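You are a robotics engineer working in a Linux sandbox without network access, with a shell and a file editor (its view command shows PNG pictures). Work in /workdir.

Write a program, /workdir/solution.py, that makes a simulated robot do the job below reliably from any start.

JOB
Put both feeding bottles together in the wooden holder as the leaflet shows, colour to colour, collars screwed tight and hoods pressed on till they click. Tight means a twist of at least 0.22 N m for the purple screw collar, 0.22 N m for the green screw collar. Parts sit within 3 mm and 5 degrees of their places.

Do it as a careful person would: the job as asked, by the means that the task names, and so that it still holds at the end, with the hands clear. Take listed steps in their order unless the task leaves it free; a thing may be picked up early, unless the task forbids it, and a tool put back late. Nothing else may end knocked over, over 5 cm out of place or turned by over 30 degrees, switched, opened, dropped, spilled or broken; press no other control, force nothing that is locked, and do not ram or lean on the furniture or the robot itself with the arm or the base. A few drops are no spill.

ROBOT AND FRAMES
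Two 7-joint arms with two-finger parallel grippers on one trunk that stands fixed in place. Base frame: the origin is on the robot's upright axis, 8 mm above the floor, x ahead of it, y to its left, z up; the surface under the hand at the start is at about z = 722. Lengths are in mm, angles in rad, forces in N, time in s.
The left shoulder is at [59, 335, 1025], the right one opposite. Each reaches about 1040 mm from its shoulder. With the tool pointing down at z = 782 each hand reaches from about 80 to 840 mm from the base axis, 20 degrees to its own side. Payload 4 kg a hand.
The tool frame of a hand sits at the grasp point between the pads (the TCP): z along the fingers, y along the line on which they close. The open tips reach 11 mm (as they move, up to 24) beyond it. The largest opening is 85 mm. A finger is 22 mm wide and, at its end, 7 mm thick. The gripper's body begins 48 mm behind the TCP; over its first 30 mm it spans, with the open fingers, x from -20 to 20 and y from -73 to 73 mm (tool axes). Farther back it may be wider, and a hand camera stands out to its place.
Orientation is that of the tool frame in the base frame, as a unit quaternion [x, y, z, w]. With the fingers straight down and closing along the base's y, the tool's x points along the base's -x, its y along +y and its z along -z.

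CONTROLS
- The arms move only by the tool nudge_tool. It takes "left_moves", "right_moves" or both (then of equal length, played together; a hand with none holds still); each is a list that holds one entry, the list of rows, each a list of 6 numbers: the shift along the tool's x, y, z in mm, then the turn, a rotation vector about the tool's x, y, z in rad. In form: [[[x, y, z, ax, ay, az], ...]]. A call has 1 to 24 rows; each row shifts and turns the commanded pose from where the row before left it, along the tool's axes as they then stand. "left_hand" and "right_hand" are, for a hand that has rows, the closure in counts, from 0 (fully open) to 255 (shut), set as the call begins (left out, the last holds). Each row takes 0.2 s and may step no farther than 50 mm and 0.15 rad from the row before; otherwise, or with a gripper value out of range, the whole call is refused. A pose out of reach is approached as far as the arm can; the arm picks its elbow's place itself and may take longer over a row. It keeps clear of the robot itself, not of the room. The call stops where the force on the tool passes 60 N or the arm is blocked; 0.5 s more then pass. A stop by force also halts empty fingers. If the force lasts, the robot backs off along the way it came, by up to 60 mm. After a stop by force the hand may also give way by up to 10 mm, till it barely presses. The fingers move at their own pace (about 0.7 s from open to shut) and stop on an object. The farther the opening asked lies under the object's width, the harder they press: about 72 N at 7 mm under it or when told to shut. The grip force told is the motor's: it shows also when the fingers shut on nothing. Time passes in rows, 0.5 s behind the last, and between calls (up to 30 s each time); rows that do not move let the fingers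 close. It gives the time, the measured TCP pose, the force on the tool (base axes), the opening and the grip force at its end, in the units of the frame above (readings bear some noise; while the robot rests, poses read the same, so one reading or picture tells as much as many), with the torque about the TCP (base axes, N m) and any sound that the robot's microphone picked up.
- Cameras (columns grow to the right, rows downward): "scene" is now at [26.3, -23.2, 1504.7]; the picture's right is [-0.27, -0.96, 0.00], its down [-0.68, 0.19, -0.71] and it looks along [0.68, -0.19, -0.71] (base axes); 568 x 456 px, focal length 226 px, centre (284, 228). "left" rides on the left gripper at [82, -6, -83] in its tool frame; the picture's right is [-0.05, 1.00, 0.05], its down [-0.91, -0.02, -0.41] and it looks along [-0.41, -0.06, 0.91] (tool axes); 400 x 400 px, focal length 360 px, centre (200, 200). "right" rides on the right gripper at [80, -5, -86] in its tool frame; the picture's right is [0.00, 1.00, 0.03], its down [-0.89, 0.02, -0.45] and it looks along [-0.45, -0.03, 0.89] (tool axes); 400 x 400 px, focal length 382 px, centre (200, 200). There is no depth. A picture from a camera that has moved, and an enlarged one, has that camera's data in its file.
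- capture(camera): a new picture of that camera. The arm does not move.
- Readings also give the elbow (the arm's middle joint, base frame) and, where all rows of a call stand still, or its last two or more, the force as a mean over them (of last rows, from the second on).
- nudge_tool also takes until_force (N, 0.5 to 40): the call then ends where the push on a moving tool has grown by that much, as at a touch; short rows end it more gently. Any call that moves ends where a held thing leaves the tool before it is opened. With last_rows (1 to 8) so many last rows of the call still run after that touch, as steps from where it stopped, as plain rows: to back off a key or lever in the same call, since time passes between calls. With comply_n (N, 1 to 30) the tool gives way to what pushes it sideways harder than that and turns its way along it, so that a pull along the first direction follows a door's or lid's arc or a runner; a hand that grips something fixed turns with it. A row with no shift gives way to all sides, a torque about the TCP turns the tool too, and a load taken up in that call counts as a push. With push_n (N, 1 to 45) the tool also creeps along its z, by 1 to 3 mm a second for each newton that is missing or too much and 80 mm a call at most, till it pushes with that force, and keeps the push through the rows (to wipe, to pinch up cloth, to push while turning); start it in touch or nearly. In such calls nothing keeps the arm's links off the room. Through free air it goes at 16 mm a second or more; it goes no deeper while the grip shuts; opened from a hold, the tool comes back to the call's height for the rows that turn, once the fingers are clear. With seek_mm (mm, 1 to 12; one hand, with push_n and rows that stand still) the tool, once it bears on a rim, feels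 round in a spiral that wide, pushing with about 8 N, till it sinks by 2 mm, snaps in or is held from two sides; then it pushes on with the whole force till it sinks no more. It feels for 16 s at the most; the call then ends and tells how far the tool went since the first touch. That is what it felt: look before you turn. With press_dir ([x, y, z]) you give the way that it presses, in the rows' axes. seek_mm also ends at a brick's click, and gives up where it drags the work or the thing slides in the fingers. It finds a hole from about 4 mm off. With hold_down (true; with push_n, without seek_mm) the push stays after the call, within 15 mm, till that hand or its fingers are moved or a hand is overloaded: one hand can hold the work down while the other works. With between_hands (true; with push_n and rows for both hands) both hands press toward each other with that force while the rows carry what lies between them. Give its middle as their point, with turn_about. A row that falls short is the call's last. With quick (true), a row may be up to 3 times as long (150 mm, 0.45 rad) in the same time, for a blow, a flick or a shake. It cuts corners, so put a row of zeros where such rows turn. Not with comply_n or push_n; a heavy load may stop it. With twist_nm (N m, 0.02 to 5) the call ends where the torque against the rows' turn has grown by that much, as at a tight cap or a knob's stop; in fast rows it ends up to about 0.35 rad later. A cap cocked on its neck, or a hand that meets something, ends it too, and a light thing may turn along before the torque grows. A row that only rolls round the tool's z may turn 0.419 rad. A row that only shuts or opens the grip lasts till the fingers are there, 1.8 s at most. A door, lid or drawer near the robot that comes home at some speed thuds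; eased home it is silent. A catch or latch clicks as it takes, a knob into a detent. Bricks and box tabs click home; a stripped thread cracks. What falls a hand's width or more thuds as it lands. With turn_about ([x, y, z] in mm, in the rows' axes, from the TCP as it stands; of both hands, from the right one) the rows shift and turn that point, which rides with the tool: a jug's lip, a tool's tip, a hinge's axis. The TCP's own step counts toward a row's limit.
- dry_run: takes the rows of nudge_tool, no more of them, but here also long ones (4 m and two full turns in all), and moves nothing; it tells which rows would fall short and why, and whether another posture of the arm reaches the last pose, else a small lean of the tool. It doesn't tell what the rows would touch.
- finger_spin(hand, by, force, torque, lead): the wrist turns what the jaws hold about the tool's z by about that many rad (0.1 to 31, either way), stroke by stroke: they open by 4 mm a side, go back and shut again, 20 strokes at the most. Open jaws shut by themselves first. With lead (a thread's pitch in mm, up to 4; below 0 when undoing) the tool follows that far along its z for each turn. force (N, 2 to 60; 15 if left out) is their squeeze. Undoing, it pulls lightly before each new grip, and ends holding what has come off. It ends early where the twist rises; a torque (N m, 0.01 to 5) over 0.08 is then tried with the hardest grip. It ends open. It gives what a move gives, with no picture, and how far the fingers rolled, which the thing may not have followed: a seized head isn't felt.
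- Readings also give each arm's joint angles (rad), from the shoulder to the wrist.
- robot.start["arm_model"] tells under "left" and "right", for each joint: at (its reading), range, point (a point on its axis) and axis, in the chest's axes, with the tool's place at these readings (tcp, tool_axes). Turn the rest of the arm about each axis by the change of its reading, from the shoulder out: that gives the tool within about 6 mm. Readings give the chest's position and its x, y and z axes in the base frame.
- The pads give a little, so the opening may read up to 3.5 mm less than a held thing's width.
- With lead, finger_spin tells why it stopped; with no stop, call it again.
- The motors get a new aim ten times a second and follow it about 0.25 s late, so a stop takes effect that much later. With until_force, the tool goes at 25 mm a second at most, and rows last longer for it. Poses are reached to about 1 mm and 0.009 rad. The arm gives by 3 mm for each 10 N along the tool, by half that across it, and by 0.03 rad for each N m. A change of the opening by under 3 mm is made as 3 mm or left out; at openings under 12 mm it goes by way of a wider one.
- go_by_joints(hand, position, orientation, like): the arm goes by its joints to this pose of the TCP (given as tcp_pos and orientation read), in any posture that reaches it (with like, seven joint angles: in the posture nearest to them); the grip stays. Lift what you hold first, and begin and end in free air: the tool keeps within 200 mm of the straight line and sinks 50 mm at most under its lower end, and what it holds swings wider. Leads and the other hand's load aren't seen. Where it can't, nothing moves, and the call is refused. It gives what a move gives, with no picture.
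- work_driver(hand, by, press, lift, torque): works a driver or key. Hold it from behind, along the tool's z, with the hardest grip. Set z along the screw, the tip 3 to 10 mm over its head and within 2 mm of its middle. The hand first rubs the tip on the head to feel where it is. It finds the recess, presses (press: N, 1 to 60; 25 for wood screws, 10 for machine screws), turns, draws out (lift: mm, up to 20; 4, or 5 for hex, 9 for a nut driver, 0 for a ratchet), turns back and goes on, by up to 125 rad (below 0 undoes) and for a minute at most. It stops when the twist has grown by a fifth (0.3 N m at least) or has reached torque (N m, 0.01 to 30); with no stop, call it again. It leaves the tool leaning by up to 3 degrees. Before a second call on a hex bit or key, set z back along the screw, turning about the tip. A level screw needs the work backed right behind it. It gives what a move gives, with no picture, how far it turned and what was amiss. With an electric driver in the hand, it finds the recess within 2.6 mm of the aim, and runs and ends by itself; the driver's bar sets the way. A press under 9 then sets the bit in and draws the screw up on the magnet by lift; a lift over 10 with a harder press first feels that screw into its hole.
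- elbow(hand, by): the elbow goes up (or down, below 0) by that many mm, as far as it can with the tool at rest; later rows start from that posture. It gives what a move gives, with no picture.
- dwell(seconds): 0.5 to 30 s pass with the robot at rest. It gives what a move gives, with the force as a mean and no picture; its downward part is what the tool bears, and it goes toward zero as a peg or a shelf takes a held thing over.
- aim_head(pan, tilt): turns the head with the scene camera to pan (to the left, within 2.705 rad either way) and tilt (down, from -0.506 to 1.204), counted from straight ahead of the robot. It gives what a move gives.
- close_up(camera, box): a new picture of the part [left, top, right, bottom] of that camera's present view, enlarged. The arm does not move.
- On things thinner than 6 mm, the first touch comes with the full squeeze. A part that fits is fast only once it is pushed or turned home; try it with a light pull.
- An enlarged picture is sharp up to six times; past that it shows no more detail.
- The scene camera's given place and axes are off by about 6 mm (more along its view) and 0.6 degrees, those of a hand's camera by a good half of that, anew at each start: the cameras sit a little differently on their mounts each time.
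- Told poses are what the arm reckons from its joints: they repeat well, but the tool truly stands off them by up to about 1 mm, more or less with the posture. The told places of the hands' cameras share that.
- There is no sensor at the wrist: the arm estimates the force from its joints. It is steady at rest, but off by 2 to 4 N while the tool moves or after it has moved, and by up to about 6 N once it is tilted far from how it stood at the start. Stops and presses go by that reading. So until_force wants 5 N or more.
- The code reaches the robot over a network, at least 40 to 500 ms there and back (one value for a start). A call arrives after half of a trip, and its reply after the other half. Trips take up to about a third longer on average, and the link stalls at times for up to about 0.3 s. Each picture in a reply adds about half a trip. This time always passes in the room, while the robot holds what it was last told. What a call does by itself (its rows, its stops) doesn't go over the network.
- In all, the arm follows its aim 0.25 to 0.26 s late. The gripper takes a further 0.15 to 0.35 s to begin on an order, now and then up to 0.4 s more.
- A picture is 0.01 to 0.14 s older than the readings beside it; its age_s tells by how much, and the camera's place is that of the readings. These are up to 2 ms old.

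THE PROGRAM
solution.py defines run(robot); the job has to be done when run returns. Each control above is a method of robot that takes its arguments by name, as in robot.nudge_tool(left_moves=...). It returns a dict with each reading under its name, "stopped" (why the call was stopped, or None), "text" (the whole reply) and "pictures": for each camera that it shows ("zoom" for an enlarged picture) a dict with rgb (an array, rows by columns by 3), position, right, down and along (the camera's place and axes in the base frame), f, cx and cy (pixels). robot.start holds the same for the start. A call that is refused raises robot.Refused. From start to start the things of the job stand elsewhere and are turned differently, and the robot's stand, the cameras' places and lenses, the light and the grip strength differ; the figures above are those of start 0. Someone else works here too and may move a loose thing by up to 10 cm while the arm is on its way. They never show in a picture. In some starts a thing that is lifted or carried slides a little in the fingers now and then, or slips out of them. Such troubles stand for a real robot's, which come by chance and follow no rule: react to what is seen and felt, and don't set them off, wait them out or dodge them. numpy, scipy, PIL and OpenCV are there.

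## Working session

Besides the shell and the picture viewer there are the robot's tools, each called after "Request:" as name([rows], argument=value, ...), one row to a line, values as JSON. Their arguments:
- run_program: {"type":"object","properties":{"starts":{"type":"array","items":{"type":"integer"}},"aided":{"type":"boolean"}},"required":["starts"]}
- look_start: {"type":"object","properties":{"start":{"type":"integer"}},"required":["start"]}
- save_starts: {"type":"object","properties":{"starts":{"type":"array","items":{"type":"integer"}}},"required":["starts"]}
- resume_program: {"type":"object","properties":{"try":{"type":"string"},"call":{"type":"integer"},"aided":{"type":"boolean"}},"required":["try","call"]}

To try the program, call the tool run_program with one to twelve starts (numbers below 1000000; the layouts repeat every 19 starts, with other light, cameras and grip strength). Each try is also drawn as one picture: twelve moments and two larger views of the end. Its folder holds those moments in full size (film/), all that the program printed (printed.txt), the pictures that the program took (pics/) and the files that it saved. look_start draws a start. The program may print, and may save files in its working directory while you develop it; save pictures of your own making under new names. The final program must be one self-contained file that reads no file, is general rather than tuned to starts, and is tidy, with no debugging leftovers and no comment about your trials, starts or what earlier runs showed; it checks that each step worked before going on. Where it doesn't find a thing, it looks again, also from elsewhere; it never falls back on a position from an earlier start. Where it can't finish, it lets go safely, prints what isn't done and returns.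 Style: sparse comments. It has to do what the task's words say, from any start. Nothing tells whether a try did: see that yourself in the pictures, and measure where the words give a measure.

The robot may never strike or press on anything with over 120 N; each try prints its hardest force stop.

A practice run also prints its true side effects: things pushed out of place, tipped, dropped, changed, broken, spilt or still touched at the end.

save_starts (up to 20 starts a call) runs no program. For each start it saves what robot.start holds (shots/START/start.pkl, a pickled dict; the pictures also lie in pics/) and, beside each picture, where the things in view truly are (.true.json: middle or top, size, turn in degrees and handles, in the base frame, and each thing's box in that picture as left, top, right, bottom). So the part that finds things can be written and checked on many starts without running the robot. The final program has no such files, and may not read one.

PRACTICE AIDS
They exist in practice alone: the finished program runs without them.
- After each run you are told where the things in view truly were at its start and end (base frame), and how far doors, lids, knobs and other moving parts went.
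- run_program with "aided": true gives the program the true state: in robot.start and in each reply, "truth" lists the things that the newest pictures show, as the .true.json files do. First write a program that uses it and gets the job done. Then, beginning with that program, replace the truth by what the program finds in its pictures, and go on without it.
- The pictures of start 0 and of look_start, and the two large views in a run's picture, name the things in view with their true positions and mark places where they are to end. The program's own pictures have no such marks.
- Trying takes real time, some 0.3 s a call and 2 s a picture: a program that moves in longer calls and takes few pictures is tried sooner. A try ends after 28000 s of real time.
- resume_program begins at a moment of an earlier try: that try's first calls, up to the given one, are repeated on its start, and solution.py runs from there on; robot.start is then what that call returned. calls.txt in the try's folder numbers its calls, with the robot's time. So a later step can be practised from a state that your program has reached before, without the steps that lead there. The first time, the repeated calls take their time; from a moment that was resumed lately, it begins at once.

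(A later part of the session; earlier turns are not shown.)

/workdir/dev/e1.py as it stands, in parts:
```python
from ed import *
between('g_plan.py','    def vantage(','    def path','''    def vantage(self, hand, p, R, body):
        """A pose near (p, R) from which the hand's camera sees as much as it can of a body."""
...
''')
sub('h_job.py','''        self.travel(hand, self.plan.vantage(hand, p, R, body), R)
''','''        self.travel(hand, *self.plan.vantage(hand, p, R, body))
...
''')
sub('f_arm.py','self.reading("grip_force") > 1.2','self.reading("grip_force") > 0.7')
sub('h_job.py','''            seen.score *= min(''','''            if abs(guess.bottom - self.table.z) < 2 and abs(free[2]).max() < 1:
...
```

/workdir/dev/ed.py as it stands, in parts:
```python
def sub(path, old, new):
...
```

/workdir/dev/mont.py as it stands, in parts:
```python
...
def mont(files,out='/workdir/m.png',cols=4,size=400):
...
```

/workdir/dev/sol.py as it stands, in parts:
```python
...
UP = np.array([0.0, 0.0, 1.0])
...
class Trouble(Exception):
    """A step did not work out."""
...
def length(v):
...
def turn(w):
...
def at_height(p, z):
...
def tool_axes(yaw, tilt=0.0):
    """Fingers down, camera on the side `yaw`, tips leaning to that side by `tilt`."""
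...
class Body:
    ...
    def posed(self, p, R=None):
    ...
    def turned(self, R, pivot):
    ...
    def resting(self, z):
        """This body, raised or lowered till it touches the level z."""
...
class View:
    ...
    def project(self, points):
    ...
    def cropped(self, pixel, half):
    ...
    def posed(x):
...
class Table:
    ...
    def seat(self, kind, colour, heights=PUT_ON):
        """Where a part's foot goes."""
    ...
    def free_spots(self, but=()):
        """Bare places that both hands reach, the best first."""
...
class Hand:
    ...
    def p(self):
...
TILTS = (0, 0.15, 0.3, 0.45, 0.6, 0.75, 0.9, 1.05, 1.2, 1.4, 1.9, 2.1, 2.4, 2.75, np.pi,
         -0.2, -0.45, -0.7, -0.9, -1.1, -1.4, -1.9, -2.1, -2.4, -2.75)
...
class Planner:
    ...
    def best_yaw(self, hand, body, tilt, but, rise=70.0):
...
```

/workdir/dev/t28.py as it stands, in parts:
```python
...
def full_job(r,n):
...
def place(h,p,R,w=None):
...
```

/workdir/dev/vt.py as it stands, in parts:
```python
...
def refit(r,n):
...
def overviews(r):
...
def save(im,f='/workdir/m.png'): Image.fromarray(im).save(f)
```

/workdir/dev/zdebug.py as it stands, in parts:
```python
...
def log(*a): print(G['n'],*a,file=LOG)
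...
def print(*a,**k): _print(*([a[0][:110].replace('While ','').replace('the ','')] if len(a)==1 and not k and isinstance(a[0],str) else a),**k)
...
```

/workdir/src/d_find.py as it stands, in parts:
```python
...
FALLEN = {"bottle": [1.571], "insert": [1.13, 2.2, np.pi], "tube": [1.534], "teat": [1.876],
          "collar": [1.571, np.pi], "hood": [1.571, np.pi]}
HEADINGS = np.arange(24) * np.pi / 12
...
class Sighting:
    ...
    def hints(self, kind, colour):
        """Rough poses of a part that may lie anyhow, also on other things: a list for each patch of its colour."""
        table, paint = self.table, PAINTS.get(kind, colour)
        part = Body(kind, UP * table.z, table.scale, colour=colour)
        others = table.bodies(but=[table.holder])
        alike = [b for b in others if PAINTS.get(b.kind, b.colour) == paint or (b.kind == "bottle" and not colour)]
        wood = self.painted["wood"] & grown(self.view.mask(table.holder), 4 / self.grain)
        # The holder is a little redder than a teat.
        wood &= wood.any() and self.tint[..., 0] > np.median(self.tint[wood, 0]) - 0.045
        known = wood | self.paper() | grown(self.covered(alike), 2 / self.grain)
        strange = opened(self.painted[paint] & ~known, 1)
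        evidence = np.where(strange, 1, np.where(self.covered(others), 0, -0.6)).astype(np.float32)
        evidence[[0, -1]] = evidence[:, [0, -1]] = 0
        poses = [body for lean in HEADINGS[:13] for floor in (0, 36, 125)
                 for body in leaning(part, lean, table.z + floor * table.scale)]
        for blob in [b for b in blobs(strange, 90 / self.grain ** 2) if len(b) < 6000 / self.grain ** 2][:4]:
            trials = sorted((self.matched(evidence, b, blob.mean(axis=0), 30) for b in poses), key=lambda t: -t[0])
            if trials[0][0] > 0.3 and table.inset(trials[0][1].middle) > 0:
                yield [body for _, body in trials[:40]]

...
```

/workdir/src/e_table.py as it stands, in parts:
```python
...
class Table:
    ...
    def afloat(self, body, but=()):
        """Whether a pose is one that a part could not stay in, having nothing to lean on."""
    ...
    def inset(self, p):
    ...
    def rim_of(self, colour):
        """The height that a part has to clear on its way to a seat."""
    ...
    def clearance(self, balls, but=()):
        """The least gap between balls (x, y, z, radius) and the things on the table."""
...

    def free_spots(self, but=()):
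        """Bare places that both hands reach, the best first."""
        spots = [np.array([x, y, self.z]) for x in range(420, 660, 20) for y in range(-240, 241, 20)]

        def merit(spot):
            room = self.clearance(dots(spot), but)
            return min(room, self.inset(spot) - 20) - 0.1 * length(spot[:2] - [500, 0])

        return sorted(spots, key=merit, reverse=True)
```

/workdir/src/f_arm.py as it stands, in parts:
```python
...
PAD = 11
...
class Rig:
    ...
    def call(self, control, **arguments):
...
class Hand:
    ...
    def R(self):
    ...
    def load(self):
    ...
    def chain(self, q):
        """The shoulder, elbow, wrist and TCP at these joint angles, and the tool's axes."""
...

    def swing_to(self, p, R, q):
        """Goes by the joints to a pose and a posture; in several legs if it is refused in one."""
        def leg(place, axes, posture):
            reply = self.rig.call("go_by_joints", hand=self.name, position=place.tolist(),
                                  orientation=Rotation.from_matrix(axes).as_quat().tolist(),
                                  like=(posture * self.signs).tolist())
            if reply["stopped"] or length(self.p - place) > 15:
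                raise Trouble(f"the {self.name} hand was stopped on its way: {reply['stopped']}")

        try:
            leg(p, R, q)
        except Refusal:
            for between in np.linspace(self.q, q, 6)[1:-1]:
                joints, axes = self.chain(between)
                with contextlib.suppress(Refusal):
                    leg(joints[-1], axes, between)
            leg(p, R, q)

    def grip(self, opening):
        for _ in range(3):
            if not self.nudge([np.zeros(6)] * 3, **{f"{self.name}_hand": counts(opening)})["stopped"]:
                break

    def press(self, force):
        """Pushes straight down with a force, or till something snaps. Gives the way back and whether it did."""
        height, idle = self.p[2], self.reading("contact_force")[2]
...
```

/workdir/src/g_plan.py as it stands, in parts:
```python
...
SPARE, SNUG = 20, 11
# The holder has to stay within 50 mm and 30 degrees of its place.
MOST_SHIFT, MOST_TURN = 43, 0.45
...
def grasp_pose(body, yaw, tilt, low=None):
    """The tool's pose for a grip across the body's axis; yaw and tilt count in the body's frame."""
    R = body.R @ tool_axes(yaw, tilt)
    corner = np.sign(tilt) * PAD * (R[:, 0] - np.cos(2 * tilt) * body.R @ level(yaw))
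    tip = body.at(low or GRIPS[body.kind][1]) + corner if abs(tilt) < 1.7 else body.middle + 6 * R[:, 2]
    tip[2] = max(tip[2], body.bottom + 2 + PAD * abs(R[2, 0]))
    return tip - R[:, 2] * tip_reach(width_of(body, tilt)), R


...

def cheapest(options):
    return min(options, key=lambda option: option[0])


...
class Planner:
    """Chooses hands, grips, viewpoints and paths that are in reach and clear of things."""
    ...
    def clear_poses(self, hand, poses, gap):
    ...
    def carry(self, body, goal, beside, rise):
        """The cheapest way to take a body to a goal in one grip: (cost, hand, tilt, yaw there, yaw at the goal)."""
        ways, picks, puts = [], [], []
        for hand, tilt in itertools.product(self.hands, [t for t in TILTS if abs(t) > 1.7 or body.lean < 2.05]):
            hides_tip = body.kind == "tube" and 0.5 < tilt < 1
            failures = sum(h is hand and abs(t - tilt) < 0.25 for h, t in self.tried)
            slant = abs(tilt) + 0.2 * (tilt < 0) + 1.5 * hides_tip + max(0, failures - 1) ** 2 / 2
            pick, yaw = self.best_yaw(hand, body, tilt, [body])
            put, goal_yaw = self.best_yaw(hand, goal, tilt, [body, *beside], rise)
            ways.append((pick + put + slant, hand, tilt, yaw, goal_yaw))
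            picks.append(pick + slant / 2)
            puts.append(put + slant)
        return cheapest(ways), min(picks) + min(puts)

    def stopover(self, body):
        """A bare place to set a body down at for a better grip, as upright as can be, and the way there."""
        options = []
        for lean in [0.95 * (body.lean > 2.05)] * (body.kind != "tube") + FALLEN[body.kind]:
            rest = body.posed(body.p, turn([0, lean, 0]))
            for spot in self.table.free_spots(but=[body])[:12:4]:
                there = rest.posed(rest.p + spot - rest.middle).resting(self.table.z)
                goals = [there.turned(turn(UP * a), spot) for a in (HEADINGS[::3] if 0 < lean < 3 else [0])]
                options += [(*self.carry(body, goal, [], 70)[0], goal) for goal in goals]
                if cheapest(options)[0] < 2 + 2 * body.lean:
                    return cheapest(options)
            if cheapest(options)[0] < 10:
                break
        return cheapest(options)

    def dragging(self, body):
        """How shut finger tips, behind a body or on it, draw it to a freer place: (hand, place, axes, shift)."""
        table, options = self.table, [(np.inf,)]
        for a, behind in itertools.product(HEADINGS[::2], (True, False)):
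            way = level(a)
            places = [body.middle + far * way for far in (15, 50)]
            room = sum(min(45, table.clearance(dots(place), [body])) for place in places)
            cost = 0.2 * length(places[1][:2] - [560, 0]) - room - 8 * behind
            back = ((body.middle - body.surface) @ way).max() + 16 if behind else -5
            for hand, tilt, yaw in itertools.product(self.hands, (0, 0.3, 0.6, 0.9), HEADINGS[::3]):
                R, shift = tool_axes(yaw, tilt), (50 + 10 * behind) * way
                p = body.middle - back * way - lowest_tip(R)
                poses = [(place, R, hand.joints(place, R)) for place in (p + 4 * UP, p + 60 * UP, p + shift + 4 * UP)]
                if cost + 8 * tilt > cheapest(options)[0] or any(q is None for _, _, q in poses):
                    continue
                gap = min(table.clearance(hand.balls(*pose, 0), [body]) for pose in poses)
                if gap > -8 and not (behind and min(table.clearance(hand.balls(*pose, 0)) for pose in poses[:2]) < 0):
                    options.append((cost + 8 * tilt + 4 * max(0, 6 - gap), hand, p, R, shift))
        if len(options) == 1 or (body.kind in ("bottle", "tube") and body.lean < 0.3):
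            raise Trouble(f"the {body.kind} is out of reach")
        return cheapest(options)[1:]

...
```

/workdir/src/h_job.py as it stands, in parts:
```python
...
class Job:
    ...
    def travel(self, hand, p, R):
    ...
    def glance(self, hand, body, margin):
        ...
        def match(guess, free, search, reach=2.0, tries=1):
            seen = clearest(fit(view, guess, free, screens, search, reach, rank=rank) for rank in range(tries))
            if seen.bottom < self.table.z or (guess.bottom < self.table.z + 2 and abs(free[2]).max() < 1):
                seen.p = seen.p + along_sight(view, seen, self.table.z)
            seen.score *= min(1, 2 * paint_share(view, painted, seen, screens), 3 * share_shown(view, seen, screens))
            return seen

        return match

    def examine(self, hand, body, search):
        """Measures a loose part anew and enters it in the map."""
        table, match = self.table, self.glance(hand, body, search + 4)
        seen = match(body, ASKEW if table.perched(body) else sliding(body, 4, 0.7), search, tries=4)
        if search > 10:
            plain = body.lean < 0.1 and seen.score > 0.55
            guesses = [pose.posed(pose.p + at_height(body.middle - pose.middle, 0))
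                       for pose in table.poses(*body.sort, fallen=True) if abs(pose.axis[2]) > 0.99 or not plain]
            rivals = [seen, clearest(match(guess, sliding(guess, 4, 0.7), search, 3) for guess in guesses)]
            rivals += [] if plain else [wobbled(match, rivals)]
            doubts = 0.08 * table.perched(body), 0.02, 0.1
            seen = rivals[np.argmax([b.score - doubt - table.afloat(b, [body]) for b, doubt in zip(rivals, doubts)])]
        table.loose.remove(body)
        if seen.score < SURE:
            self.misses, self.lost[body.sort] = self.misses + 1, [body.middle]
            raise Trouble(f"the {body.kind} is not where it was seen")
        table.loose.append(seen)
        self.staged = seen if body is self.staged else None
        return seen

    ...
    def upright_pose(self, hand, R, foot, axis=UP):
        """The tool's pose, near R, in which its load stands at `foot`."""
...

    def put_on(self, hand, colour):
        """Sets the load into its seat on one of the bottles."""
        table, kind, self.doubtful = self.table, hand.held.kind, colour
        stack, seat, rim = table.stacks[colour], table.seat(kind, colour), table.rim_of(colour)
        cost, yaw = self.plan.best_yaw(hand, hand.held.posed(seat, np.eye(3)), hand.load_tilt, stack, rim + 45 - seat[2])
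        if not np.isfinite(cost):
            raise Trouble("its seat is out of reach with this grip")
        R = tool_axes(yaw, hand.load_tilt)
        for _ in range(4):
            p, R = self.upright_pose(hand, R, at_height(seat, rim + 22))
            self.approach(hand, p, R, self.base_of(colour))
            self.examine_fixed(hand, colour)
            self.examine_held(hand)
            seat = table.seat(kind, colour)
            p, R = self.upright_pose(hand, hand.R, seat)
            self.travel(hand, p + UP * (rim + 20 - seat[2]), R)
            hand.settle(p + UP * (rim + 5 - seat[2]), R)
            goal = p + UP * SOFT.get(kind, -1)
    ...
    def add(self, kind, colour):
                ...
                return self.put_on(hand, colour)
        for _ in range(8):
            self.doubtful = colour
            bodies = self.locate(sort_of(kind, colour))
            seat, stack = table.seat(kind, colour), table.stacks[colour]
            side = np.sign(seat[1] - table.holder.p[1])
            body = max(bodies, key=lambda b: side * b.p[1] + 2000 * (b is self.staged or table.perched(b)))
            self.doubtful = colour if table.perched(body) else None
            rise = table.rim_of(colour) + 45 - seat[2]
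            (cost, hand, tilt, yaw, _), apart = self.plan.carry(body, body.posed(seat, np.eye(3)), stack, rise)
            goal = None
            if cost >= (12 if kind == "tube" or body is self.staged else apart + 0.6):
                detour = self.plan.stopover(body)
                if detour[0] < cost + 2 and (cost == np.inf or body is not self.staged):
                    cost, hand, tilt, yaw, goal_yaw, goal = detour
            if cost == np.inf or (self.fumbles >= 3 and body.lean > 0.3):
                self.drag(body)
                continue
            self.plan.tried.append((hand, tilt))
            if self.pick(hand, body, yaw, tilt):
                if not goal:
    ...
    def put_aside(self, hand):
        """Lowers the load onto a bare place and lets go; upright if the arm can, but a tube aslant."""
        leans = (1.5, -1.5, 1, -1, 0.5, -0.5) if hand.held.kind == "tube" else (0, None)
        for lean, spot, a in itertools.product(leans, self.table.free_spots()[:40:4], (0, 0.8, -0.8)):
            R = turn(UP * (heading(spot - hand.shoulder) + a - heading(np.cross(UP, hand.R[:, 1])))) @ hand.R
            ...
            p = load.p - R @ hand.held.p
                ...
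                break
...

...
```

```bash
cd /workdir/dev; cat > l2 <<'E'
#!/bin/bash
# l2 RUN FROM TO: terse log
W=400 /workdir/dev/lg $1 $2 $3 | grep -v "TWIST\|recover\|review\| add \|seated -> True" | sed 's/ERR ((/E/; s/nudge_tool //; s/stand\/[^:]*:[0-9.]*//; s/holder\/[^:]*:[0-9.]*//; s/moved \[[^]]*\]//; s/t=[0-9]* //; s/\([0-9][0-9][0-9]\)\.[0-9]*/\1/g; s/read_overview/ov/; s/  */ /g' | cut -c1-${W:-130}
E
chmod +x l2; n=$(grep "INJECT drop hood" ../runs/045_start217/log.txt | cut -d' ' -f1); ./l2 045_start217 $n 2000 | grep -v "fit collar\|seated" | head -36; cat > t46.py <<'E'
from t28 import *
import glob,sys
r=sys.argv[1]; d='../runs/%s/'%r; ims=[]; O=None
for a in sys.argv[2:]:
    if a[0]=='o':
        k,x,y=map(int,a[1:].split(',')); O=O or overviews(r); v=O[k]
        ims.append(cv2.resize(v.cropped(v.project(np.array([x,y,750.])),np.array([100,100])).rgb,(400,400),interpolation=cv2.INTER_CUBIC))
    else: ims.append(np.array(Image.open(glob.glob(d+'f%04d_*.png'%int(a))[0])))
mont(ims,'m.png',size=330)
E
```

```text
831 INJECT drop hood/green[683 128 883]^0.02
832 > left thud [653, 6.1, 955] [-1.6, -0.3, -1.4]
832 TROUBLE in put_on injected drop
842 ov -> hood/purple[929 -220 730]^0.00:0.78 hood/green[632 184 752]^1.57:0.55
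844 ov -> hood/purple[929 -220 730]^0.00:0.78 hood/green[632 184 752]^1.57:0.55
844 stopover -> (1.87 left 1.40 6.28 6.28 hood/green[557 -102 752]^1.57)
844 pick left hood/green[632 184 752]^1.57 6.28 1.40
848 fit hood 0.47 p [624 181 753] lean 1.643 E[-0.33, 1.13, -0.92]), 119)
848 TROUBLE in pick the hood is not where it was seen
858 ov -> hood/purple[929 -220 730]^0.00:0.75 hood/green[634 183 752]^1.57:0.53
858 stopover -> (8.21 right -0.90 2.94 5.50 hood/green[540 -140 730]^0.00)
858 pick right hood/green[634 183 752]^1.57 3.14 -1.10
862 fit hood 0.64 p [624 177 765] lean 2.094 E[-0.3 , 0.14, 0.13]), 119)
862 TROUBLE in pick the hood is not where it was seen
873 ov -> hood/purple[929 -220 730]^0.00:0.74 hood/green[632 184 752]^1.57:0.53
873 hunt (hood green)
876 fit hood 0.60 p [624 178 765] lean 2.107 E[-0.28, 1.15, 0.08]), 119)
876 hunt -> hood/green[624 178 765]^2.11:0.60
876 stopover -> (2.04 left 1.90 0.07 6.28 hood/green[525 -105 748]^0.95)
876 pick left hood/green[624 178 765]^2.11 0.07 1.90
879 fit hood 0.56 p [624 178 764 ] lean 2.044 E[-0.31, 1.04, 0.25]), 119)
879 TROUBLE in pick the hood is not where it was seen
889 ov -> hood/purple[930 -220 730]^0.00:0.75 hood/green[633 184 752]^1.57:0.51
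891 ov -> hood/purple[930 -220 730]^0.00:0.75 hood/green[633 184 752]^1.57:0.52
891 stopover -> (9.96 right -0.90 -3.34 5.50 hood/green[540 -140 730]^0.00)
891 pick right hood/green[633 184 752]^1.57 -3.14 -1.10
896 fit hood 0.66 p [624 177 765] lean 2.095 E[-0.39, -0.06, 0.13]), 119)
896 TROUBLE in pick the hood is not where it was seen
907 ov -> hood/purple[929 -219 730]^0.00:0.75 hood/green[635 182 752]^1.57:0.53
907 hunt (hood green)
910 fit hood 0.61 p [624 178 765] lean 2.108 E[-0.28, 1.13, 0.08]), 119)
910 hunt -> hood/green[624 178 765]^2.11:0.61
910 stopover -> (2.04 left 1.90 6.25 6.28 hood/green[525 -105 748]^0.95)
910 pick left hood/green[624 178 765]^2.11 6.25 1.90
913 fit hood 0.56 p [624 179 764] lean 2.038 E[-0.35, 1.15, 0.26]), 119)
913 stopover -> (1.72 left 1.40 0.00 6.28 hood/green[557 -102 752]^1.57)
```

```bash
cd /workdir/dev; grep -n "^SHAPES" -A32 ../src/b_shapes.py | cut -c1-170; cat ../runs/0[34]*/log.txt | grep " fit .*ERR ((" | sed 's/.* fit \([a-z]*\) .*, \([0-9]*\))$/\1 \2/' | awk '$2>20' | sort -k1,1 -k2n | uniq -c | awk '{if($2!=k){printf "\n%s:",$2;k=$2}; printf " %s(%s)",$3,$1}'; echo;  n=$(grep "INJECT drop teat" ../runs/045_start220/log.txt | cut -d' ' -f1); ./l2 045_start220 $n 2000 | grep -v "fit tube\|seated\| ov " | head -22
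```

```text
123:SHAPES = {
124-    "holder": Block((190, 86, 36), pitch=51, bore=27.2, floor=10),
125-    "stand": Block((90, 60, 36), pitch=25, bore=5.7, floor=6),
126-    "bottle": Lathe([(0, 0), (23, 0), (26, 3), (26, 90), (17, 108), (17, 122)],
127-                    [(15.4, 122), (15.4, 108), (24.4, 2.5), (0, 2.5)],
128-                    rings=[(26, 70), (26, 86)], paint=[(26, 70), (26, 86)]),
129-    "insert": Lathe([(4.6, 0), (13.5, 0), (14.5, 1), (14.5, 8), (17.8, 8), (17.8, 10), (11.2, 10), (11.2, 19),
130-                     (10, 20)], [(6.2, 20), (4.6, 18.4)]),
131-    "tube": Lathe([(2, 0), (3.2, 0), (4.2, 2), (4.2, 90), (7.5, 90), (7.5, 99), (6.5, 100)], [(2, 100)]),
132-    "teat": Lathe([(12, 0), (17.8, 0), (17.8, 2.2), (13.9, 2.2), (13.8, 16), (11.3, 24), (5.5, 31), (4.3, 37),
133-                   (5.5, 40.5), (4, 44), (0, 46)], [(0, 30), (10, 22)]),
134-    "collar": Lathe([(19.5, 0), (23.6, 0), (23.6, 12), (21.2, 12), (21.2, 18), (20.2, 19)],
135-                    [(14.2, 19), (14.2, 16.5), (19.5, 16.5)]),
136-    "hood": Lathe([(22, 0), (24, 0), (24, 37), (14, 52), (10, 53.6), (0, 54)], [(0, 52), (22, 36)],
137-                  rings=[(24, 4)]),
138-}
139-
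140-
141-class Body:
142-    """A shape at a place: `p` is the middle of its foot, the columns of `R` are its axes."""
143-
144-    def __init__(self, kind, p, scale, R=None, colour=None, squash=1.0):
145-        self.kind, self.colour, self.scale, self.squash = kind, colour, scale, squash
146-        self.shape = SHAPES[kind]
147-        self.p = np.array(p, float)
148-        self.R = np.eye(3) if R is None else R
149-        self.stretch = scale * np.array([1, squash, 1])
150-        self.score = 0.0
151-
152-    @property
153-    def sort(self):
154-        return self.kind, self.colour
155-

627 INJECT drop teat/[811 179 850]^0.00
628 > left thud [700, 43.2, 930] [-0.2, 1.3, -1.2]
628 TROUBLE in put_on injected drop
637 stopover -> (2.28 left 2.10 0.00 6.28 teat/[604 76. 750]^1.88)
637 pick left teat/[758 93.9 750]^1.88 0.00 2.10
641 fit teat 0.67 p [759 93.84 749] lean 1.877 E[0.52, -0.07, -0.67]), 107)
645 lower -> short -0.3 off [0.44 -0.26] F [-2.2 1.7 0.9]
646 fit teat 0.64 p [759 93.65 749] lean 1.877 E[1.07, -0.27, -0.67]), 107)
648 grip -> left asked 21.4 got 24.0 F 8
649 set_down left teat/[604 76. 750]^1.88 R
651 fit teat 0.70 p [603 76.4 789 ] lean 1.878 E[0.3 , -0.53, -2.26]), 107)
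655 lower -> short -0.9 off [0.31 0.63] F [0.4 2.2 0.1]
657 stopover -> (1.99 left 1.90 6.28 6.28 teat/[604 76. 750]^1.88)
657 pick left teat/[604 76.5 750]^1.88 6.28 1.90
660 fit teat 0.78 p [613 84.44 749] lean 1.859 E[0.88, -0.32, -0.51]), 106)
664 lower -> short 0.7 off [-0.33 0.22] F [0.1 2.7 -1.3]
665 fit teat 0.67 p [613 83.49 749] lean 1.859 E[1.65, -1.29, -0.5 ]), 106)
667 grip -> left asked 21.4 got 23.7 F 6
668 set_down left teat/[604 76. 750]^1.88 R
670 fit teat 0.68 p [602 77.45 788] lean 1.900 E[0.24, -0.38, -1.83]), 107)
674 lower -> short -0.2 off [0.16 -0.21] F [0.8 0.7 -0.9]
676 stopover -> (1.99 left 1.90 6.28 6.28 teat/[604 76. 750]^1.88)
```

```bash
cd /workdir/dev; cat ../runs/0[34]*/log.txt | grep " fit .*ERR (" | sed 's/.* fit \([a-z]*\) .*, \([0-9]*\))$/\1 \2/' | awk '$2>20' | sort -k1,1 -k2n | uniq -c | awk '{if($2!=k){printf "\n%s:",$2;k=$2}; printf " %s(%s)",$3,$1}'; echo; ls ../runs/045_start220 | grep state | tail -1; cat > t48.py <<'E'
from t28 import *
import glob
r='045_start220'; n=int(sorted(glob.glob('../runs/%s/state*'%r))[-1][-8:-4])
j=full_job(r,n); t=j.table; P=j.plan
b=refit(r,660)[2]; t.loose=[x for x in t.loose if not(x.kind=='teat' and x.p[1]>300)]+[b]
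print([(x.kind,x.p.round()) for x in t.loose], b.axis)
print(np.array(t.free_spots([b])[:12:4]))
for h in j.hands:
    print(h.name,'pick',[(tl,round(P.best_yaw(h,b,tl,[b])[0],1)) for tl in TILTS if abs(tl)<1.5])
    for s in t.free_spots([b])[:12:8]:
        g=b.posed(s,np.eye(3)); print('  put',[round(float(P.best_yaw(h,g,tl,[b])[0]),1) for tl in TILTS if abs(tl)<1.5])
    g=b.posed(t.seat('teat','purple'),np.eye(3)); print('  seat',[round(float(P.best_yaw(h,g,tl,[b]+t.stacks['purple'])[0]),1) for tl in TILTS if abs(tl)<1.5])
E
python3 t48.py | sed 's/np.float64//g; s/array//g'
```

```text
bottle: 90(12) 91(6) 112(4)
collar: 90(3) 180(9)
hood: 52(1) 90(12) 119(19)
insert: 53(1) 54(3) 55(3) 64(8) 65(3) 126(8) 127(22) 180(21)
teat: 106(185) 107(80) 108(4) 111(1)
tube: 21(1) 22(1) 34(1) 87(8) 88(48)
state0611.pkl
[('teat', ([777.,   8., 732.])), ('hood', ([537., 132., 732.])), ('collar', ([752., 139., 732.])), ('hood', ([ 693., -300.,  732.])), ('collar', ([ 566., -453.,  732.])), ('teat', ([613.,  84., 749.]))] [ 0.54 -0.79 -0.28]
[[620.    60.   731.92]
 [640.   100.   731.92]
 [640.   120.   731.92]]
left pick [(0, inf), (0.15, inf), (0.3, inf), (0.45, inf), (0.6, inf), (0.75, inf), (0.9, inf), (1.05, inf), (1.2, inf), (1.4, inf), (-0.2, inf), (-0.45, inf), (-0.7, inf), (-0.9, inf), (-1.1, inf), (-1.4, inf)]
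  put [0.0, 0.0, 0.1, 0.3, 0.4, 0.4, 0.4, 1.0, inf, inf, 0.0, 0.2, 0.4, 8.2, inf, inf]
  put [0.0, 0.0, 0.1, 0.3, 0.4, 0.4, 0.9, 2.1, inf, inf, 0.0, 0.2, 0.3, 8.1, inf, inf]
  seat [inf, 0.3, 0.0, 0.0, 0.2, 0.4, 0.4, 0.2, 0.1, 0.2, 0.4, 0.3, 0.3, 0.3, 0.4, 0.4]
right pick [(0, inf), (0.15, inf), (0.3, inf), (0.45, inf), (0.6, inf), (0.75, inf), (0.9, inf), (1.05, inf), (1.2, inf), (1.4, inf), (-0.2, inf), (-0.45, inf), (-0.7, inf), (-0.9, inf), (-1.1, inf), (-1.4, (20.7))]
  put [0.0, 0.0, 0.0, 0.3, 0.4, 0.8, 0.8, 3.2, inf, inf, 0.2, 0.3, 0.4, inf, inf, inf]
  put [inf, 0.0, 0.0, 0.2, 0.3, 0.5, 2.6, 14.4, inf, inf, 0.3, 0.3, 0.7, inf, inf, inf]
  seat [0.2, 0.0, 0.0, 0.0, 0.3, 0.4, 0.4, 0.2, 0.4, 0.4, 0.3, 0.3, 0.3, 0.3, 0.3, 0.4]
```

```bash
cd /workdir/dev; W=140 ./l2 045_start220 0 620 | grep -v " ov \|seated" | grep -B4 "TROUBLE" | grep -v "^--" | grep -B4 "refused\|not where\|not come\|no clear"; echo; W=140 ./l2 045_start221 0 620 | grep -v " ov \|seated" | grep -B7 -m2 "fingers missed"; echo;  W=140 ./l2 045_start223 0 220 | grep -v " ov \|seated" | grep -B5 -A8 -m3 "met something"
```

```text
76 fit bottle 0.56 p [546 172 757] lean 1.577 E[-0.06, 1.42, -1.16]), 90)
80 grip -> left asked 46.6 got 53.1 F 24
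81 grip -> left asked 39.6 got 53.1 F 30
82 set_down left bottle/green[620 60. 731]^0.00 R
89 TROUBLE in set_down go_by_joints was refused: it found no way there; nothing moved
--
347 lower -> short -0.1 off [0.01 0.16] F [2.9 1.3 0.8]
348 fit tube 0.60 p [640 127 733] lean 1.503 E[5.35, 1.28, -0.95]), 88)
350 lower -> short -0.9 off [0.11 0.24] F [1.7 0.9 0.1]
351 fit tube 0.61 p [640 126 733 ] lean 1.508 E[5.22, 1.01, -1.06]), 88)
351 TROUBLE in pick the tube is not where it was seen
372 fit tube 0.64 p [642 127 735] lean 1.507 E[6.97, 1.91, 0.37]), 88)
374 grip -> left asked 1.7 got 8.7 F 25
375 grip -> left asked -5.3 got 8.7 F 25
376 > left stopped in row 5 (left hand): the held thing left the tool; the comman [599, 116, 813] [2.1, 1.2, -0.9]
376 TROUBLE in pick the tube did not come up with the hand
--
439 fit tube 0.92 p [618 -91.9 791] lean 1.982 E[-5.17, 7.84, -4.21]), 87)
439 hunt -> tube/[618 -91.9 791]^1.98:0.92
439 pick left tube/[618 -91.9 791]^1.98 0.20 1.05
443 fit tube 0.25 p [618 -89.56 784] lean 1.974 E[-8.23, 8.67, -10.84]), 87)
443 TROUBLE in pick the tube is not where it was seen
514 > right touch 4 [558, -50.6, 997] [3.6, -0.1, -3.0]
514 lower -> short 94.7 off [0.3 0.8] F [3.6 -0.1 -3. ]
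517 fit insert 0.83 p [564 -77.45 860] lean 0.001 E[-0.11, -0.44, 0.04]), 0)
518 fit tube 0.80 p [532 -71.61 903] lean 0.063 E[2.63, -9.5 , 0.21]), 7)
518 TROUBLE in put_on the right hand has no clear way

270 set_down left tube/[552 -0. 742]^1.53 R
272 fit tube 0.81 p [550 -0.33 779] lean 1.512 E[-1.88, -0.07, -2.44]), 87)
274 lower -> short -0.8 off [0.04 0.19] F [-0.6 -1.5 -0.5]
276 pick right tube/[552 -0.1 742]^1.53 3.14 -0.70
281 fit tube 0.87 p [554 -0.16 742] lean 1.527 E[0.59, -0.22, 0.53]), 88)
283 lower -> short -0.2 off [-0.11 -0.47] F [1.5 -1.8 -1.8]
284 fit tube 0.88 p [554 0.07 742] lean 1.533 E[0.68, -0.03, 0.22]), 88)
290 TROUBLE in pick the fingers missed the tube
302 pick left tube/[560 -26.9 742]^1.53 -3.14 -0.70
305 fit tube 0.81 p [561 -27.19 742 ] lean 1.519 E[0.45, 0.36, 1.12]), 88)
307 lower -> short 0.9 off [0.8 0.17] F [-1.1 1. -1.2]
308 fit tube 0.82 p [561 -27.62 742] lean 1.534 E[0.69, -0. , 0.59]), 88)
314 TROUBLE in pick the fingers missed the tube

80 pick right bottle/purple[837 -119 746]^1.57 6.70 1.40
84 fit bottle 0.71 p [839 -120 747] lean 1.577 E[0.36, -1.12, -0.13]), 91)
87 > right touch 12 [849, -200, 766] [-1.5, 0.5, 1.6]
88 > right touch 3 [850, -200, 765] [-1.4, -1.1, 2.3]
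88 lower -> short 11.6 off [1.29 -0.64] F [-1.4 -1.1 2.3]
88 TROUBLE in pick the fingers met something beside the bottle
100 stopover -> (3.07 right 1.40 6.70 0.52 bottle/purple[540 0. 721]^0.00)
100 pick right bottle/purple[836 -119 746]^1.57 6.70 1.40
104 fit bottle 0.72 p [839 -120 747] lean 1.576 E[0.03, -0.85, -0.1 ]), 91)
108 lower -> short 5.7 off [0.63 0.56] F [0.4 2. 5.1]
108 TROUBLE in pick the fingers met something beside the bottle
120 stopover -> (3.45 right 1.40 0.42 0.52 bottle/purple[540 0. 721]^0.00)
120 pick right bottle/purple[837 -119 746]^1.57 0.42 1.40
124 fit bottle 0.72 p [839 -121 747] lean 1.576 E[-0.02, -1.27, -0.21]), 91)
127 lower -> short 4.3 off [1.17 0.78] F [-0.3 -0.1 4.9]
127 TROUBLE in pick the fingers met something beside the bottle
139 stopover -> (4.96 right 1.40 0.42 0.52 bottle/purple[540 0. 721]^0.00)
139 drag bottle/purple[837 -119 746]^1.57
139 dragging -> (right [837 -178 773] R [-50. 0. 0.])
142 fit bottle 0.77 p [839 -119 746 ] lean 1.578 E[-0.15, -0.22, -0.85]), 91)
142 dragging -> (right [882 -179 770] R [-60. 0. 0.])
146 grip -> right asked 0.0 got 0.0 F 35
147 > right touch 21 [882, -180, 787] [0.9, 1.6, -0.5]
159 stopover -> (4.92 right 1.40 6.70 0.52 bottle/purple[540 0. 721]^0.00)
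```

```bash
cd /workdir/dev; awk '$1>=284 && $1<=291' ../runs/045_start221/log.txt | cut -c1-120; sed -n 285,291p ../runs/045_start221/calls.txt | tr '\n' ';'; ./l2 045_start221 314 420 | grep -v " ov \|seated" | grep "pick\|grip\|drag"; ./l2 045_start220 330 348 | grep -v " ov \|seated"; sed -n 82,90p ../runs/045_start220/calls.txt | tr '\n' ';'; python3 t46.py 045_start220 348 372 439 443 518; cp m.png m1.png; python3 t46.py 045_start223 84 104 o1,840,-180; cp m.png m2.png;  python3 t46.py 045_start221 284; python3 -c "
from PIL import Image
I=[Image.open(f) for f in('m1.png','m2.png','m.png')]; print([i.size for i in I]); M=Image.new('RGB',(1650,660)); M.paste(I[0],(0,0)); M.paste(I[1].crop((0,0,990,330)),(330,330)); M.paste(I[2].crop((0,0,330,330)),(1320,330)); M.save('m.png')"
```

```text
284    fit tube 0.88 (first 0.88 of 4) p [554.79   0.07 742.25] moved [-0.07  0.22 -0.04] lean 1.533 ERR (array([ 0.68, 
288    grip -> right asked 8.6 got 7.2 F 0
289    grip -> right asked 1.6 got 2.5 F 0
290    grip -> right asked 35.6 got 35.2 F 0
290 TROUBLE in pick the fingers missed the tube
290 t=526 recover False
291    grip -> left asked 44.2 got 44.0 F 0
285 519.3 s nudge_tool;286 520.0 s nudge_tool;287 520.8 s nudge_tool;288 522.6 s nudge_tool;289 524.6 s nudge_tool;290 526.4 s nudge_tool;291 528.0 s nudge_tool;314 TROUBLE in pick the fingers missed the tube
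326 pick left tube/[564 -31.4 742]^1.53 -3.14 -0.70
338 TROUBLE in pick the fingers missed the tube
349 drag tube/[564 -46.2 742]^1.53
349 dragging -> (left [472 -50.4 768] R [52. 30. 0.])
351 dragging -> (left [472 -51.1 767] R [52. 30. 0.])
352 grip -> left asked 0.0 got 0.0 F 57
365 pick right tube/[572 -31.7 742]^1.53 6.28 1.05
378 grip -> right asked 8.6 got 14.8 F 50
404 pick left teat/[674 407 737]^0.00 0.00 0.30
416 grip -> left asked 21.8 got 22.0 F 5
330 fit insert 0.90 p [667 -57.82 859] lean 0.001 E[0.18, 0.19, -1.24]), 0)
331 fit tube 0.85 p [645 -35.4 902] lean 0.001 E[0.64, -0.44, -2.49]), 0)
336 lower -> short 0.2 off [0.12 0.12] F [1. 0.6 -0.3]
340 fit tube 0.85 p [666 -58.62 785] lean 0.007 E[-0.18, -0.31, -2.57]), 0)
340 stopover -> (3.91 left -1.90 -3.14 3.14 tube/[656 96.4 736]^1.53)
340 pick left tube/[635 124 736]^1.53 -3.14 -1.90
343 fit tube 0.84 p [637 126 735] lean 1.502 E[1.89, 0.34, 0.65]), 88)
347 lower -> short -0.1 off [0.01 0.16] F [2.9 1.3 0.8]
348 fit tube 0.60 p [640 127 733] lean 1.503 E[5.35, 1.28, -0.95]), 88)
82 188.2 s nudge_tool;83 190.7 s nudge_tool;84 193.1 s go_by_joints;85 195.3 s go_by_joints;86 197.7 s go_by_joints;87 200.0 s go_by_joints;88 201.2 s nudge_tool;89 203.5 s go_by_joints;90 205.9 s go_by_joints;[(1320, 660), (990, 330), (330, 330)]
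```

View /workdir/dev/m.png

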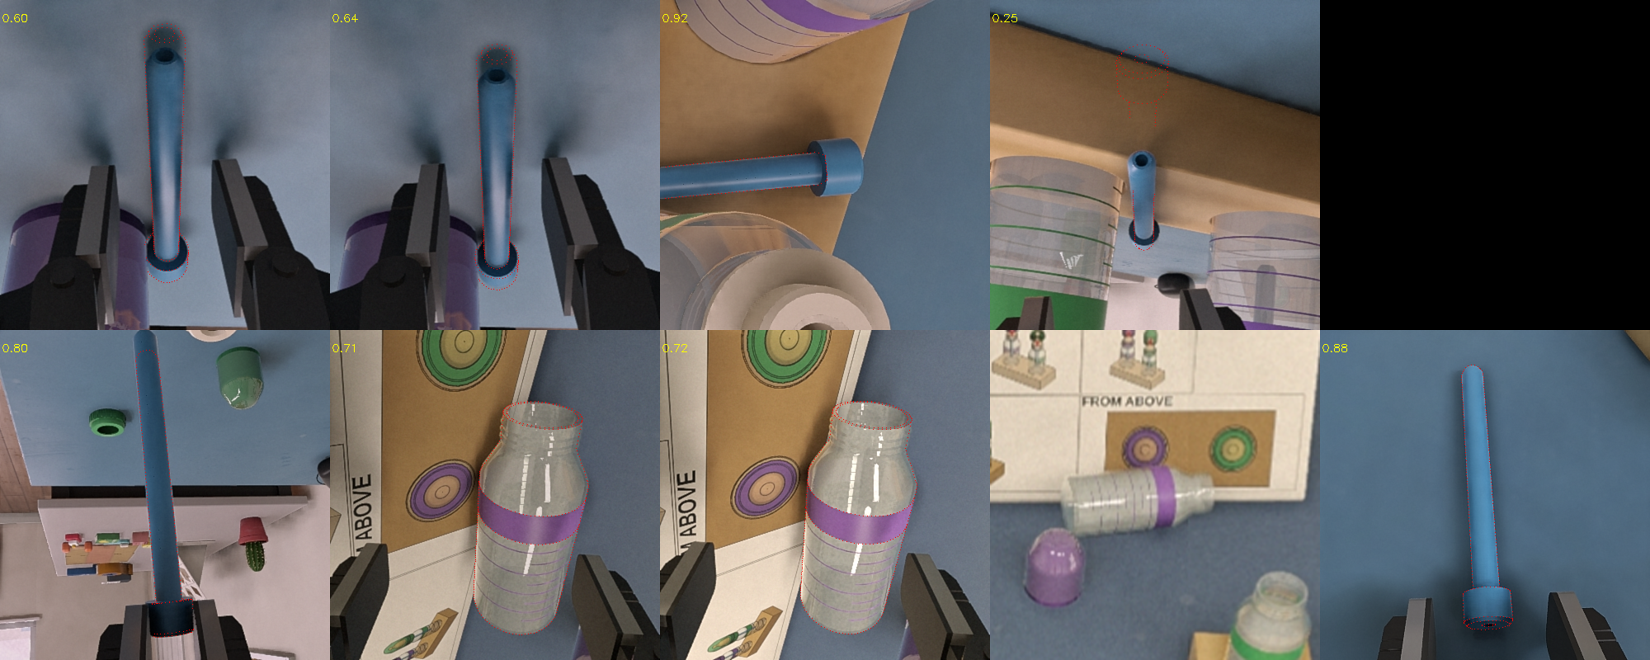

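```bash
cd /workdir/dev; grep -h "INJECT" ../runs/045_start2{18,21}/log.txt | cut -c1-80; n=$(grep "INJECT drop insert" ../runs/045_start218/log.txt | tail -1 | cut -d' ' -f1); W=110 ./l2 045_start218 $n 400 | grep -v " ov " | sed 's/ E\[.*//' | head -48
```

```text
117 INJECT drop insert/[ 633.1 -219.5 1056.8]^0.00
231 INJECT drop insert/[390.2 -42.1 868.2]^0.01
92 INJECT drop insert/[500.  312.9 808.8]^0.00
245 INJECT drop tube/[681.2 144.8 818. ]^0.01
707 INJECT drop hood/purple[607.6 149.3 978.1]^0.00
231 INJECT drop insert/[390 -42.1 868]^0.01
232 > right thud, thud [451, -6.6, 906] [0.6, -0.6, -0.3]
232 TROUBLE in put_on injected drop
233 > left thud [329, 519, 1059] [0.3, -1.6, -0.4]
244 fit insert 0.46 p [485 -27.86 846 ] lean 0.598
244 seated -> False
244 pick right insert/[486 -27.9 846]^0.60 0.47 -0.45
248 fit insert 0.44 p [499 -19.8 834] lean 0.649
252 lower -> short 0.2 off [-0.75 -0.01] F [0.3 -1. 0. ]
253 fit insert 0.37 p [503 -16.47 832 ] lean 0.675
253 TROUBLE in pick the insert is not where it was seen
266 fit insert 0.46 p [486 -27.52 846 ] lean 0.621
266 seated -> False
266 pick right insert/[486 -27.5 846 ]^0.62 0.52 -0.45
270 fit insert 0.43 p [498 -20.21 833] lean 0.568
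274 lower -> short -0.6 off [0.11 -0.09] F [0.4 0.3 0.5]
275 fit insert 0.34 p [506 -14.66 834] lean 0.665
275 TROUBLE in pick the insert is not where it was seen
288 fit insert 0.47 p [476 -26.81 842] lean 0.412
288 seated -> False
288 hunt (insert None)
292 fit insert 0.28 p [663 -59.41 736] lean 0.528
293 fit insert 0.28 p [286 49.51 736] lean 0.963
296 fit insert 0.07 p [539 -74.97 775] lean 1.609
297 fit insert 0.01 p [528 -63.24 775] lean 1.600
298 fit insert 0.28 p [662 -67.55 756] lean 2.246
299 fit insert 0.44 p [511 -105 874] lean 1.729
302 fit insert 0.57 p [430 -3.74 738] lean 1.281
302 hunt -> insert/[431 -3.7 738]^1.28:0.57
302 stopover -> (inf left 0 3.06 1.05 insert/[560 60. 725]^0.00)
302 drag insert/[431 -3.7 738]^1.28
302 dragging -> (right [425 2. 764] R [-25. 43.3 0. ])
304 fit insert 0.30 p [441 -21.04 729] lean 0.430
304 TROUBLE in drag the insert is not where it was seen
317 fit insert 0.46 p [483 -28.17 846] lean 0.405
317 push_home purple
319 fit insert 0.33 p [484 -30.64 843] lean 0.000
321 grip -> left asked 0.0 got 0.0 F 51
325 lower -> short -0.3 off [0.29 0.34] F [0.8 0.1 -1.6]
327 press -> ((48.7), False, ([491, -36.9, 871]), ([-0.8, 1.5, 45.4]), 'tip 118')
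330 fit insert 0.44 p [495 -45.53 861 ] lean 0.065
330 TROUBLE in push_home the insert has left its seat
342 fit insert 0.41 p [476 -33.37 847] lean 0.638
342 push_home purple
344 fit insert 0.32 p [480 -33.92 842] lean 0.000
344 TROUBLE in push_home the insert is not where it was
356 fit insert 0.43 p [491 -42.71 846] lean 0.141
356 push_home purple
```

```bash
cd /workdir/dev; cat > t49.py <<'E'
# outcome of falls by height (injected and real): did the part stay upright, how far did it travel
import glob,re,numpy as np
N=lambda s:[float(x) for x in re.findall(r'-?\d+\.?\d*',s)]
rows=[]
for lg in sorted(glob.glob('../runs/03[5-9]*/log.txt')+glob.glob('../runs/04*/log.txt')):
    L=open(lg).read().splitlines(); kind=None
    for i,l in enumerate(L):
        if ' pick ' in l and 't=' in l: kind=l.split()[4].split('/')[0]; z0=N(l.split('[')[1])[2]; tilt=N(l)[-1]
        inj='INJECT' in l and '045' in lg
        if inj or ('   > go_by' in l and 'left the tool' in l):
            p=np.array(N(l.split('[')[1])[:3]); h=p[2]-z0-(0 if inj else dict(bottle=88,insert=36,tube=115,teat=31,collar=27,hood=37)[kind])
            nx=next((m for m in L[i+1:] if (' pick ' in m or ' drag ' in m) and 't=' in m),None)
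            if nx and kind in nx:
                v=N(nx.split('[')[1]); rows.append((kind,round(h),'inj' if inj else '',round(np.linalg.norm(v[:2]-p[:2])),v[3]))
            else: rows.append((kind,round(h),'inj' if inj else '',999,9))
k=None
for r in sorted(rows):
    if r[0]!=k: k=r[0]; print('\n'+k,end=': ')
    print('h%d%s>%dmm^%.1f'%r[1:],end='  ')
E
python3 t49.py
```

```text
bottle: h69inj>56mm^1.6  h79>93mm^0.0  h82>89mm^0.0  h83inj>73mm^1.6  h132>55mm^1.6  h165inj>192mm^1.6  
collar: h89>36mm^0.0  h184inj>62mm^0.0  h185>31mm^0.0  h208>117mm^0.0  h208inj>51mm^0.0  h232>41mm^0.0  
hood: h153inj>75mm^1.6  h160>209mm^1.6  h188inj>24mm^1.6  h189>59mm^1.6  h190>35mm^0.0  h238inj>105mm^0.3  h240inj>999mm^9.0  
insert: h48>29mm^0.0  h71inj>131mm^1.1  h79inj>26mm^0.0  h82inj>39mm^0.0  h94inj>59mm^0.0  h141>53mm^2.2  h143inj>97mm^0.6  h147>152mm^0.0  h149>17mm^0.0  h152>75mm^0.0  h204inj>105mm^2.2  h332inj>101mm^0.0  
teat: h118inj>101mm^1.9  h386inj>416mm^0.0  
tube: h74inj>64mm^1.5  h88>42mm^1.5  h95inj>135mm^2.0  h129>6mm^1.5  h139inj>51mm^1.5  h140inj>121mm^0.0  h156>595mm^2.6  h191>131mm^1.5  h221>23mm^1.5  
```

```bash
cd /workdir; cp -r src src_045; cd dev; cat > /tmp/e.py <<'E'
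from ed import *
between('f_arm.py','    def swing_to(','    def grip(','''    def swing_to(self, p, R, q):
        """Goes by the joints to a pose and a posture, in legs that are straight enough to be taken as they are."""
        def leg(place, axes, posture):
            reply = self.rig.call("go_by_joints", hand=self.name, position=place.tolist(),
                                  orientation=Rotation.from_matrix(axes).as_quat().tolist(),
                                  like=(posture * self.signs).tolist())
            if reply["stopped"] or length(self.p - place) > 15:
                raise Trouble(f"the {self.name} hand was stopped on its way: {reply['stopped']}")

        def legs(n):
            for between in np.linspace(self.q, q, n + 1)[1:-1]:
                joints, axes = self.chain(between)
                with contextlib.suppress(Refusal):
                    leg(joints[-1], axes, between)
            leg(p, R, q)

        arc = np.array([self.chain(between)[0][-1] for between in np.linspace(self.q, q, 12)])
        bulge = cdist(arc, np.linspace(arc[0], arc[-1], 30)).min(axis=1).max()
        sag = arc[[0, -1], 2].min() - arc[:, 2].min()
        try:
            legs(int(np.sqrt(max(bulge / 150, sag / 30))) + 1)
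        except Refusal:
            legs(5)

''')
sub('d_find.py','"hood": [1.571, np.pi]}','"hood": [1.571, 2.08, np.pi]}')
sub('d_find.py','for floor in (0, 36, 125)','for floor in (0, 36, 125, 165)')
between('e_table.py','    def free_spots(','        return sorted(spots','''    def free_spots(self, but=()):
        """Some bare places that both hands reach, the best first."""
        def room(spot):
            balls = np.array([[*spot, 25], [*(spot + UP * 110), 55]])
            return min(self.clearance(balls, but) + 25, self.inset(spot) - 15)

        grid, spots = [np.array([x, y, self.z]) for x in range(420, 721, 20) for y in range(-320, 321, 20)], []
        for spot in sorted(grid, key=lambda spot: 0.1 * length(spot[:2] - [500, 0]) - room(spot)):
            if not spots or (cdist([spot], spots).min() > 70 and room(spot) > 66):
                spots.append(spot)
''')
sub('e_table.py','        return sorted(spots, key=merit, reverse=True)','        return spots')
sub('h_job.py','self.table.free_spots()[:40:4]','self.table.free_spots()[:10]')
sub('g_plan.py','''    tip[2] = max(tip[2], body.bottom + 2 + PAD * abs(R[2, 0]))
''','''    lift = max(0, body.bottom + 2 + PAD * abs(R[2, 0]) - tip[2])
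    tip = tip + lift * (UP - 0.45 * body.axis * (body.kind == "tube" and abs(tilt) < 1.3))
''')
sub('g_plan.py','''        for hand, tilt in itertools.product(self.hands, [t for t in TILTS if abs(t) > 1.7 or body.lean < 2.05]):
            hides_tip = body.kind == "tube" and 0.5 < tilt < 1
''','''        for hand, tilt in itertools.product(self.hands, [t for t in TILTS if abs(t) > 1.7 or not overturned(body)]):
            hides_tip = body.kind == "tube" and (0.5 < tilt < 1 or tilt < -0.3)
''')
sub('g_plan.py','''def cheapest(options):''','''def overturned(body):
    """Whether a flat part lies so that it can only be gripped from its foot end."""
    return body.kind in ("insert", "collar") and body.lean > 2.05


def cheapest(options):''')
between('g_plan.py','    def stopover(','    def dragging(','''    def stopover(self, body, goal, beside, rise):
        """The way to a bare place where a body can be gripped better for its goal, and the body as it is left there."""
        later = Planner(copy.copy(self.table), self.hands)
        later.table.loose = [b for b in self.table.loose if b is not body]
        options, spots, stands = [(np.inf, np.inf)], later.table.free_spots()[:5], body.kind != "tube"
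        for lean in [RIGHTING * overturned(body)] * stands + FALLEN[body.kind]:
            rest = body.posed(body.p, turn([0, lean, 0]))
            for spot in spots:
                upright, there = body.posed(spot, np.eye(3)), rest.posed(rest.p + spot - rest.middle).resting(spot[2])
                for stop in [there.turned(turn(UP * a), spot) for a in (HEADINGS[::3] if 0 < lean < 3 else [0])]:
                    way = self.carry(body, stop, [], 70)[0]
                    if way[0] < cheapest(options)[0]:
                        onward = later.carry(stop if lean > RIGHTING else upright, goal, beside, rise)[0][0]
                        if lean > RIGHTING and stands:
                            onward = min(onward, 2 + later.carry(stop, upright, [], 70)[0][0])
                        options.append((way[0] + min(onward, 20), *way, stop))
                if cheapest(options)[0] < 4 + 2 * body.lean:
                    return cheapest(options)[1:]
            if cheapest(options)[0] < 14:
                break
        return cheapest(options)[1:]

''')
sub('g_plan.py','''# The holder has to stay''','''# The lean from which a flat part that is let go drops onto its foot.
RIGHTING = 0.95
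# The holder has to stay''')
sub('h_job.py','''            rise = table.rim_of(colour) + 45 - seat[2]
            (cost, hand, tilt, yaw, _), apart = self.plan.carry(body, body.posed(seat, np.eye(3)), stack, rise)
''','''            errand = body, body.posed(seat, np.eye(3)), stack, table.rim_of(colour) + 45 - seat[2]
            (cost, hand, tilt, yaw, _), apart = self.plan.carry(*errand)
''')
sub('h_job.py','self.plan.stopover(body)','self.plan.stopover(*errand)')
sub('h_job.py','''            seen = rivals[np.argmax([b.score - doubt - table.afloat(b, [body]) for b, doubt in zip(rivals, doubts)])]
''','''            seen = rivals[np.argmax([b.score - d - 0.2 * table.afloat(b, [body]) for b, d in zip(rivals, doubts)])]
''')
sub('h_job.py','''            return seen

        return match''','''            # A bare bottle neck looks much like an insert.
            seen.score *= 0.8 if seen.kind == "insert" else 1
            return seen

        return match''')
sub('h_job.py','''    def put_on(self, hand, colour):''','''    def bring_near(self, hand, R, seat):
        """Carries the load low over the table, as far toward its seat as there is room."""
        for _ in range(2):
            ends = [at_height(p, self.table.z + 60) for p in (seat, hand.load.p)]
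            feet = np.linspace(*ends, int(length(ends[1] - ends[0]) / 30) + 1)[:-2]
            for pose in self.plan.clear_poses(hand, [self.upright_pose(hand, R, foot) for foot in feet], 25):
                path = self.plan.path(hand, *pose)
                if path and path[1][0][2] < pose[0][2] + 65:
                    self.travel(hand, *pose)
                    break

    def put_on(self, hand, colour):''')
sub('h_job.py','''        cost, yaw = self.plan.best_yaw(hand, hand.held.posed(seat, np.eye(3)), hand.load_tilt, stack, rim + 45 - seat[2])
''','''        placed = hand.held.posed(seat, np.eye(3))
        cost, yaw = self.plan.best_yaw(hand, placed, hand.load_tilt, stack, rim + 45 - seat[2])
''')
sub('h_job.py','''        R = tool_axes(yaw, hand.load_tilt)
''','''        R = tool_axes(yaw, hand.load_tilt)
        self.bring_near(hand, R, seat)
''')
E
cat ed.py; PYTHONPATH=. python3 /tmp/e.py && ./build.sh; grep -n "def fake" -A25 *.py | cut -c1-200
```

```text
def sub(path, old, new):
    path='/workdir/src/'+path if '/' not in path else path
    s=open(path).read(); assert s.count(old)==1,(path,old,s.count(old)); open(path,'w').write(s.replace(old,new))
def between(path, a, b, new):
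    path='/workdir/src/'+path if '/' not in path else path
    s=open(path).read(); assert s.count(a)==1,(a,s.count(a)); i=s.index(a); j=s.index(b,i+1) if b else len(s); open(path,'w').write(s[:i]+new+s[j:])
t14.py:8:def fake(v,sc,tint): return types.SimpleNamespace(look=lambda *a:v,screens=lambda *a:[s for s in sc if isinstance(s,Fingers)],p=0,R=0,table_tint=tint)
t14.py-9-if __name__=='__main__':
t14.py-10-    ims=[]
t14.py-11-    for n in (209,219,254):
t14.py-12-        v,g,b,sc=refit('028_start2',n); j,S=job_of('028_start2',n); j.table.loose=[g]; t0=time.time()
t14.py-13-        s=j.examine(fake(v,sc,S['tint'][1]),g,22); print(n,s.score,s.p,s.lean,time.time()-t0)
```

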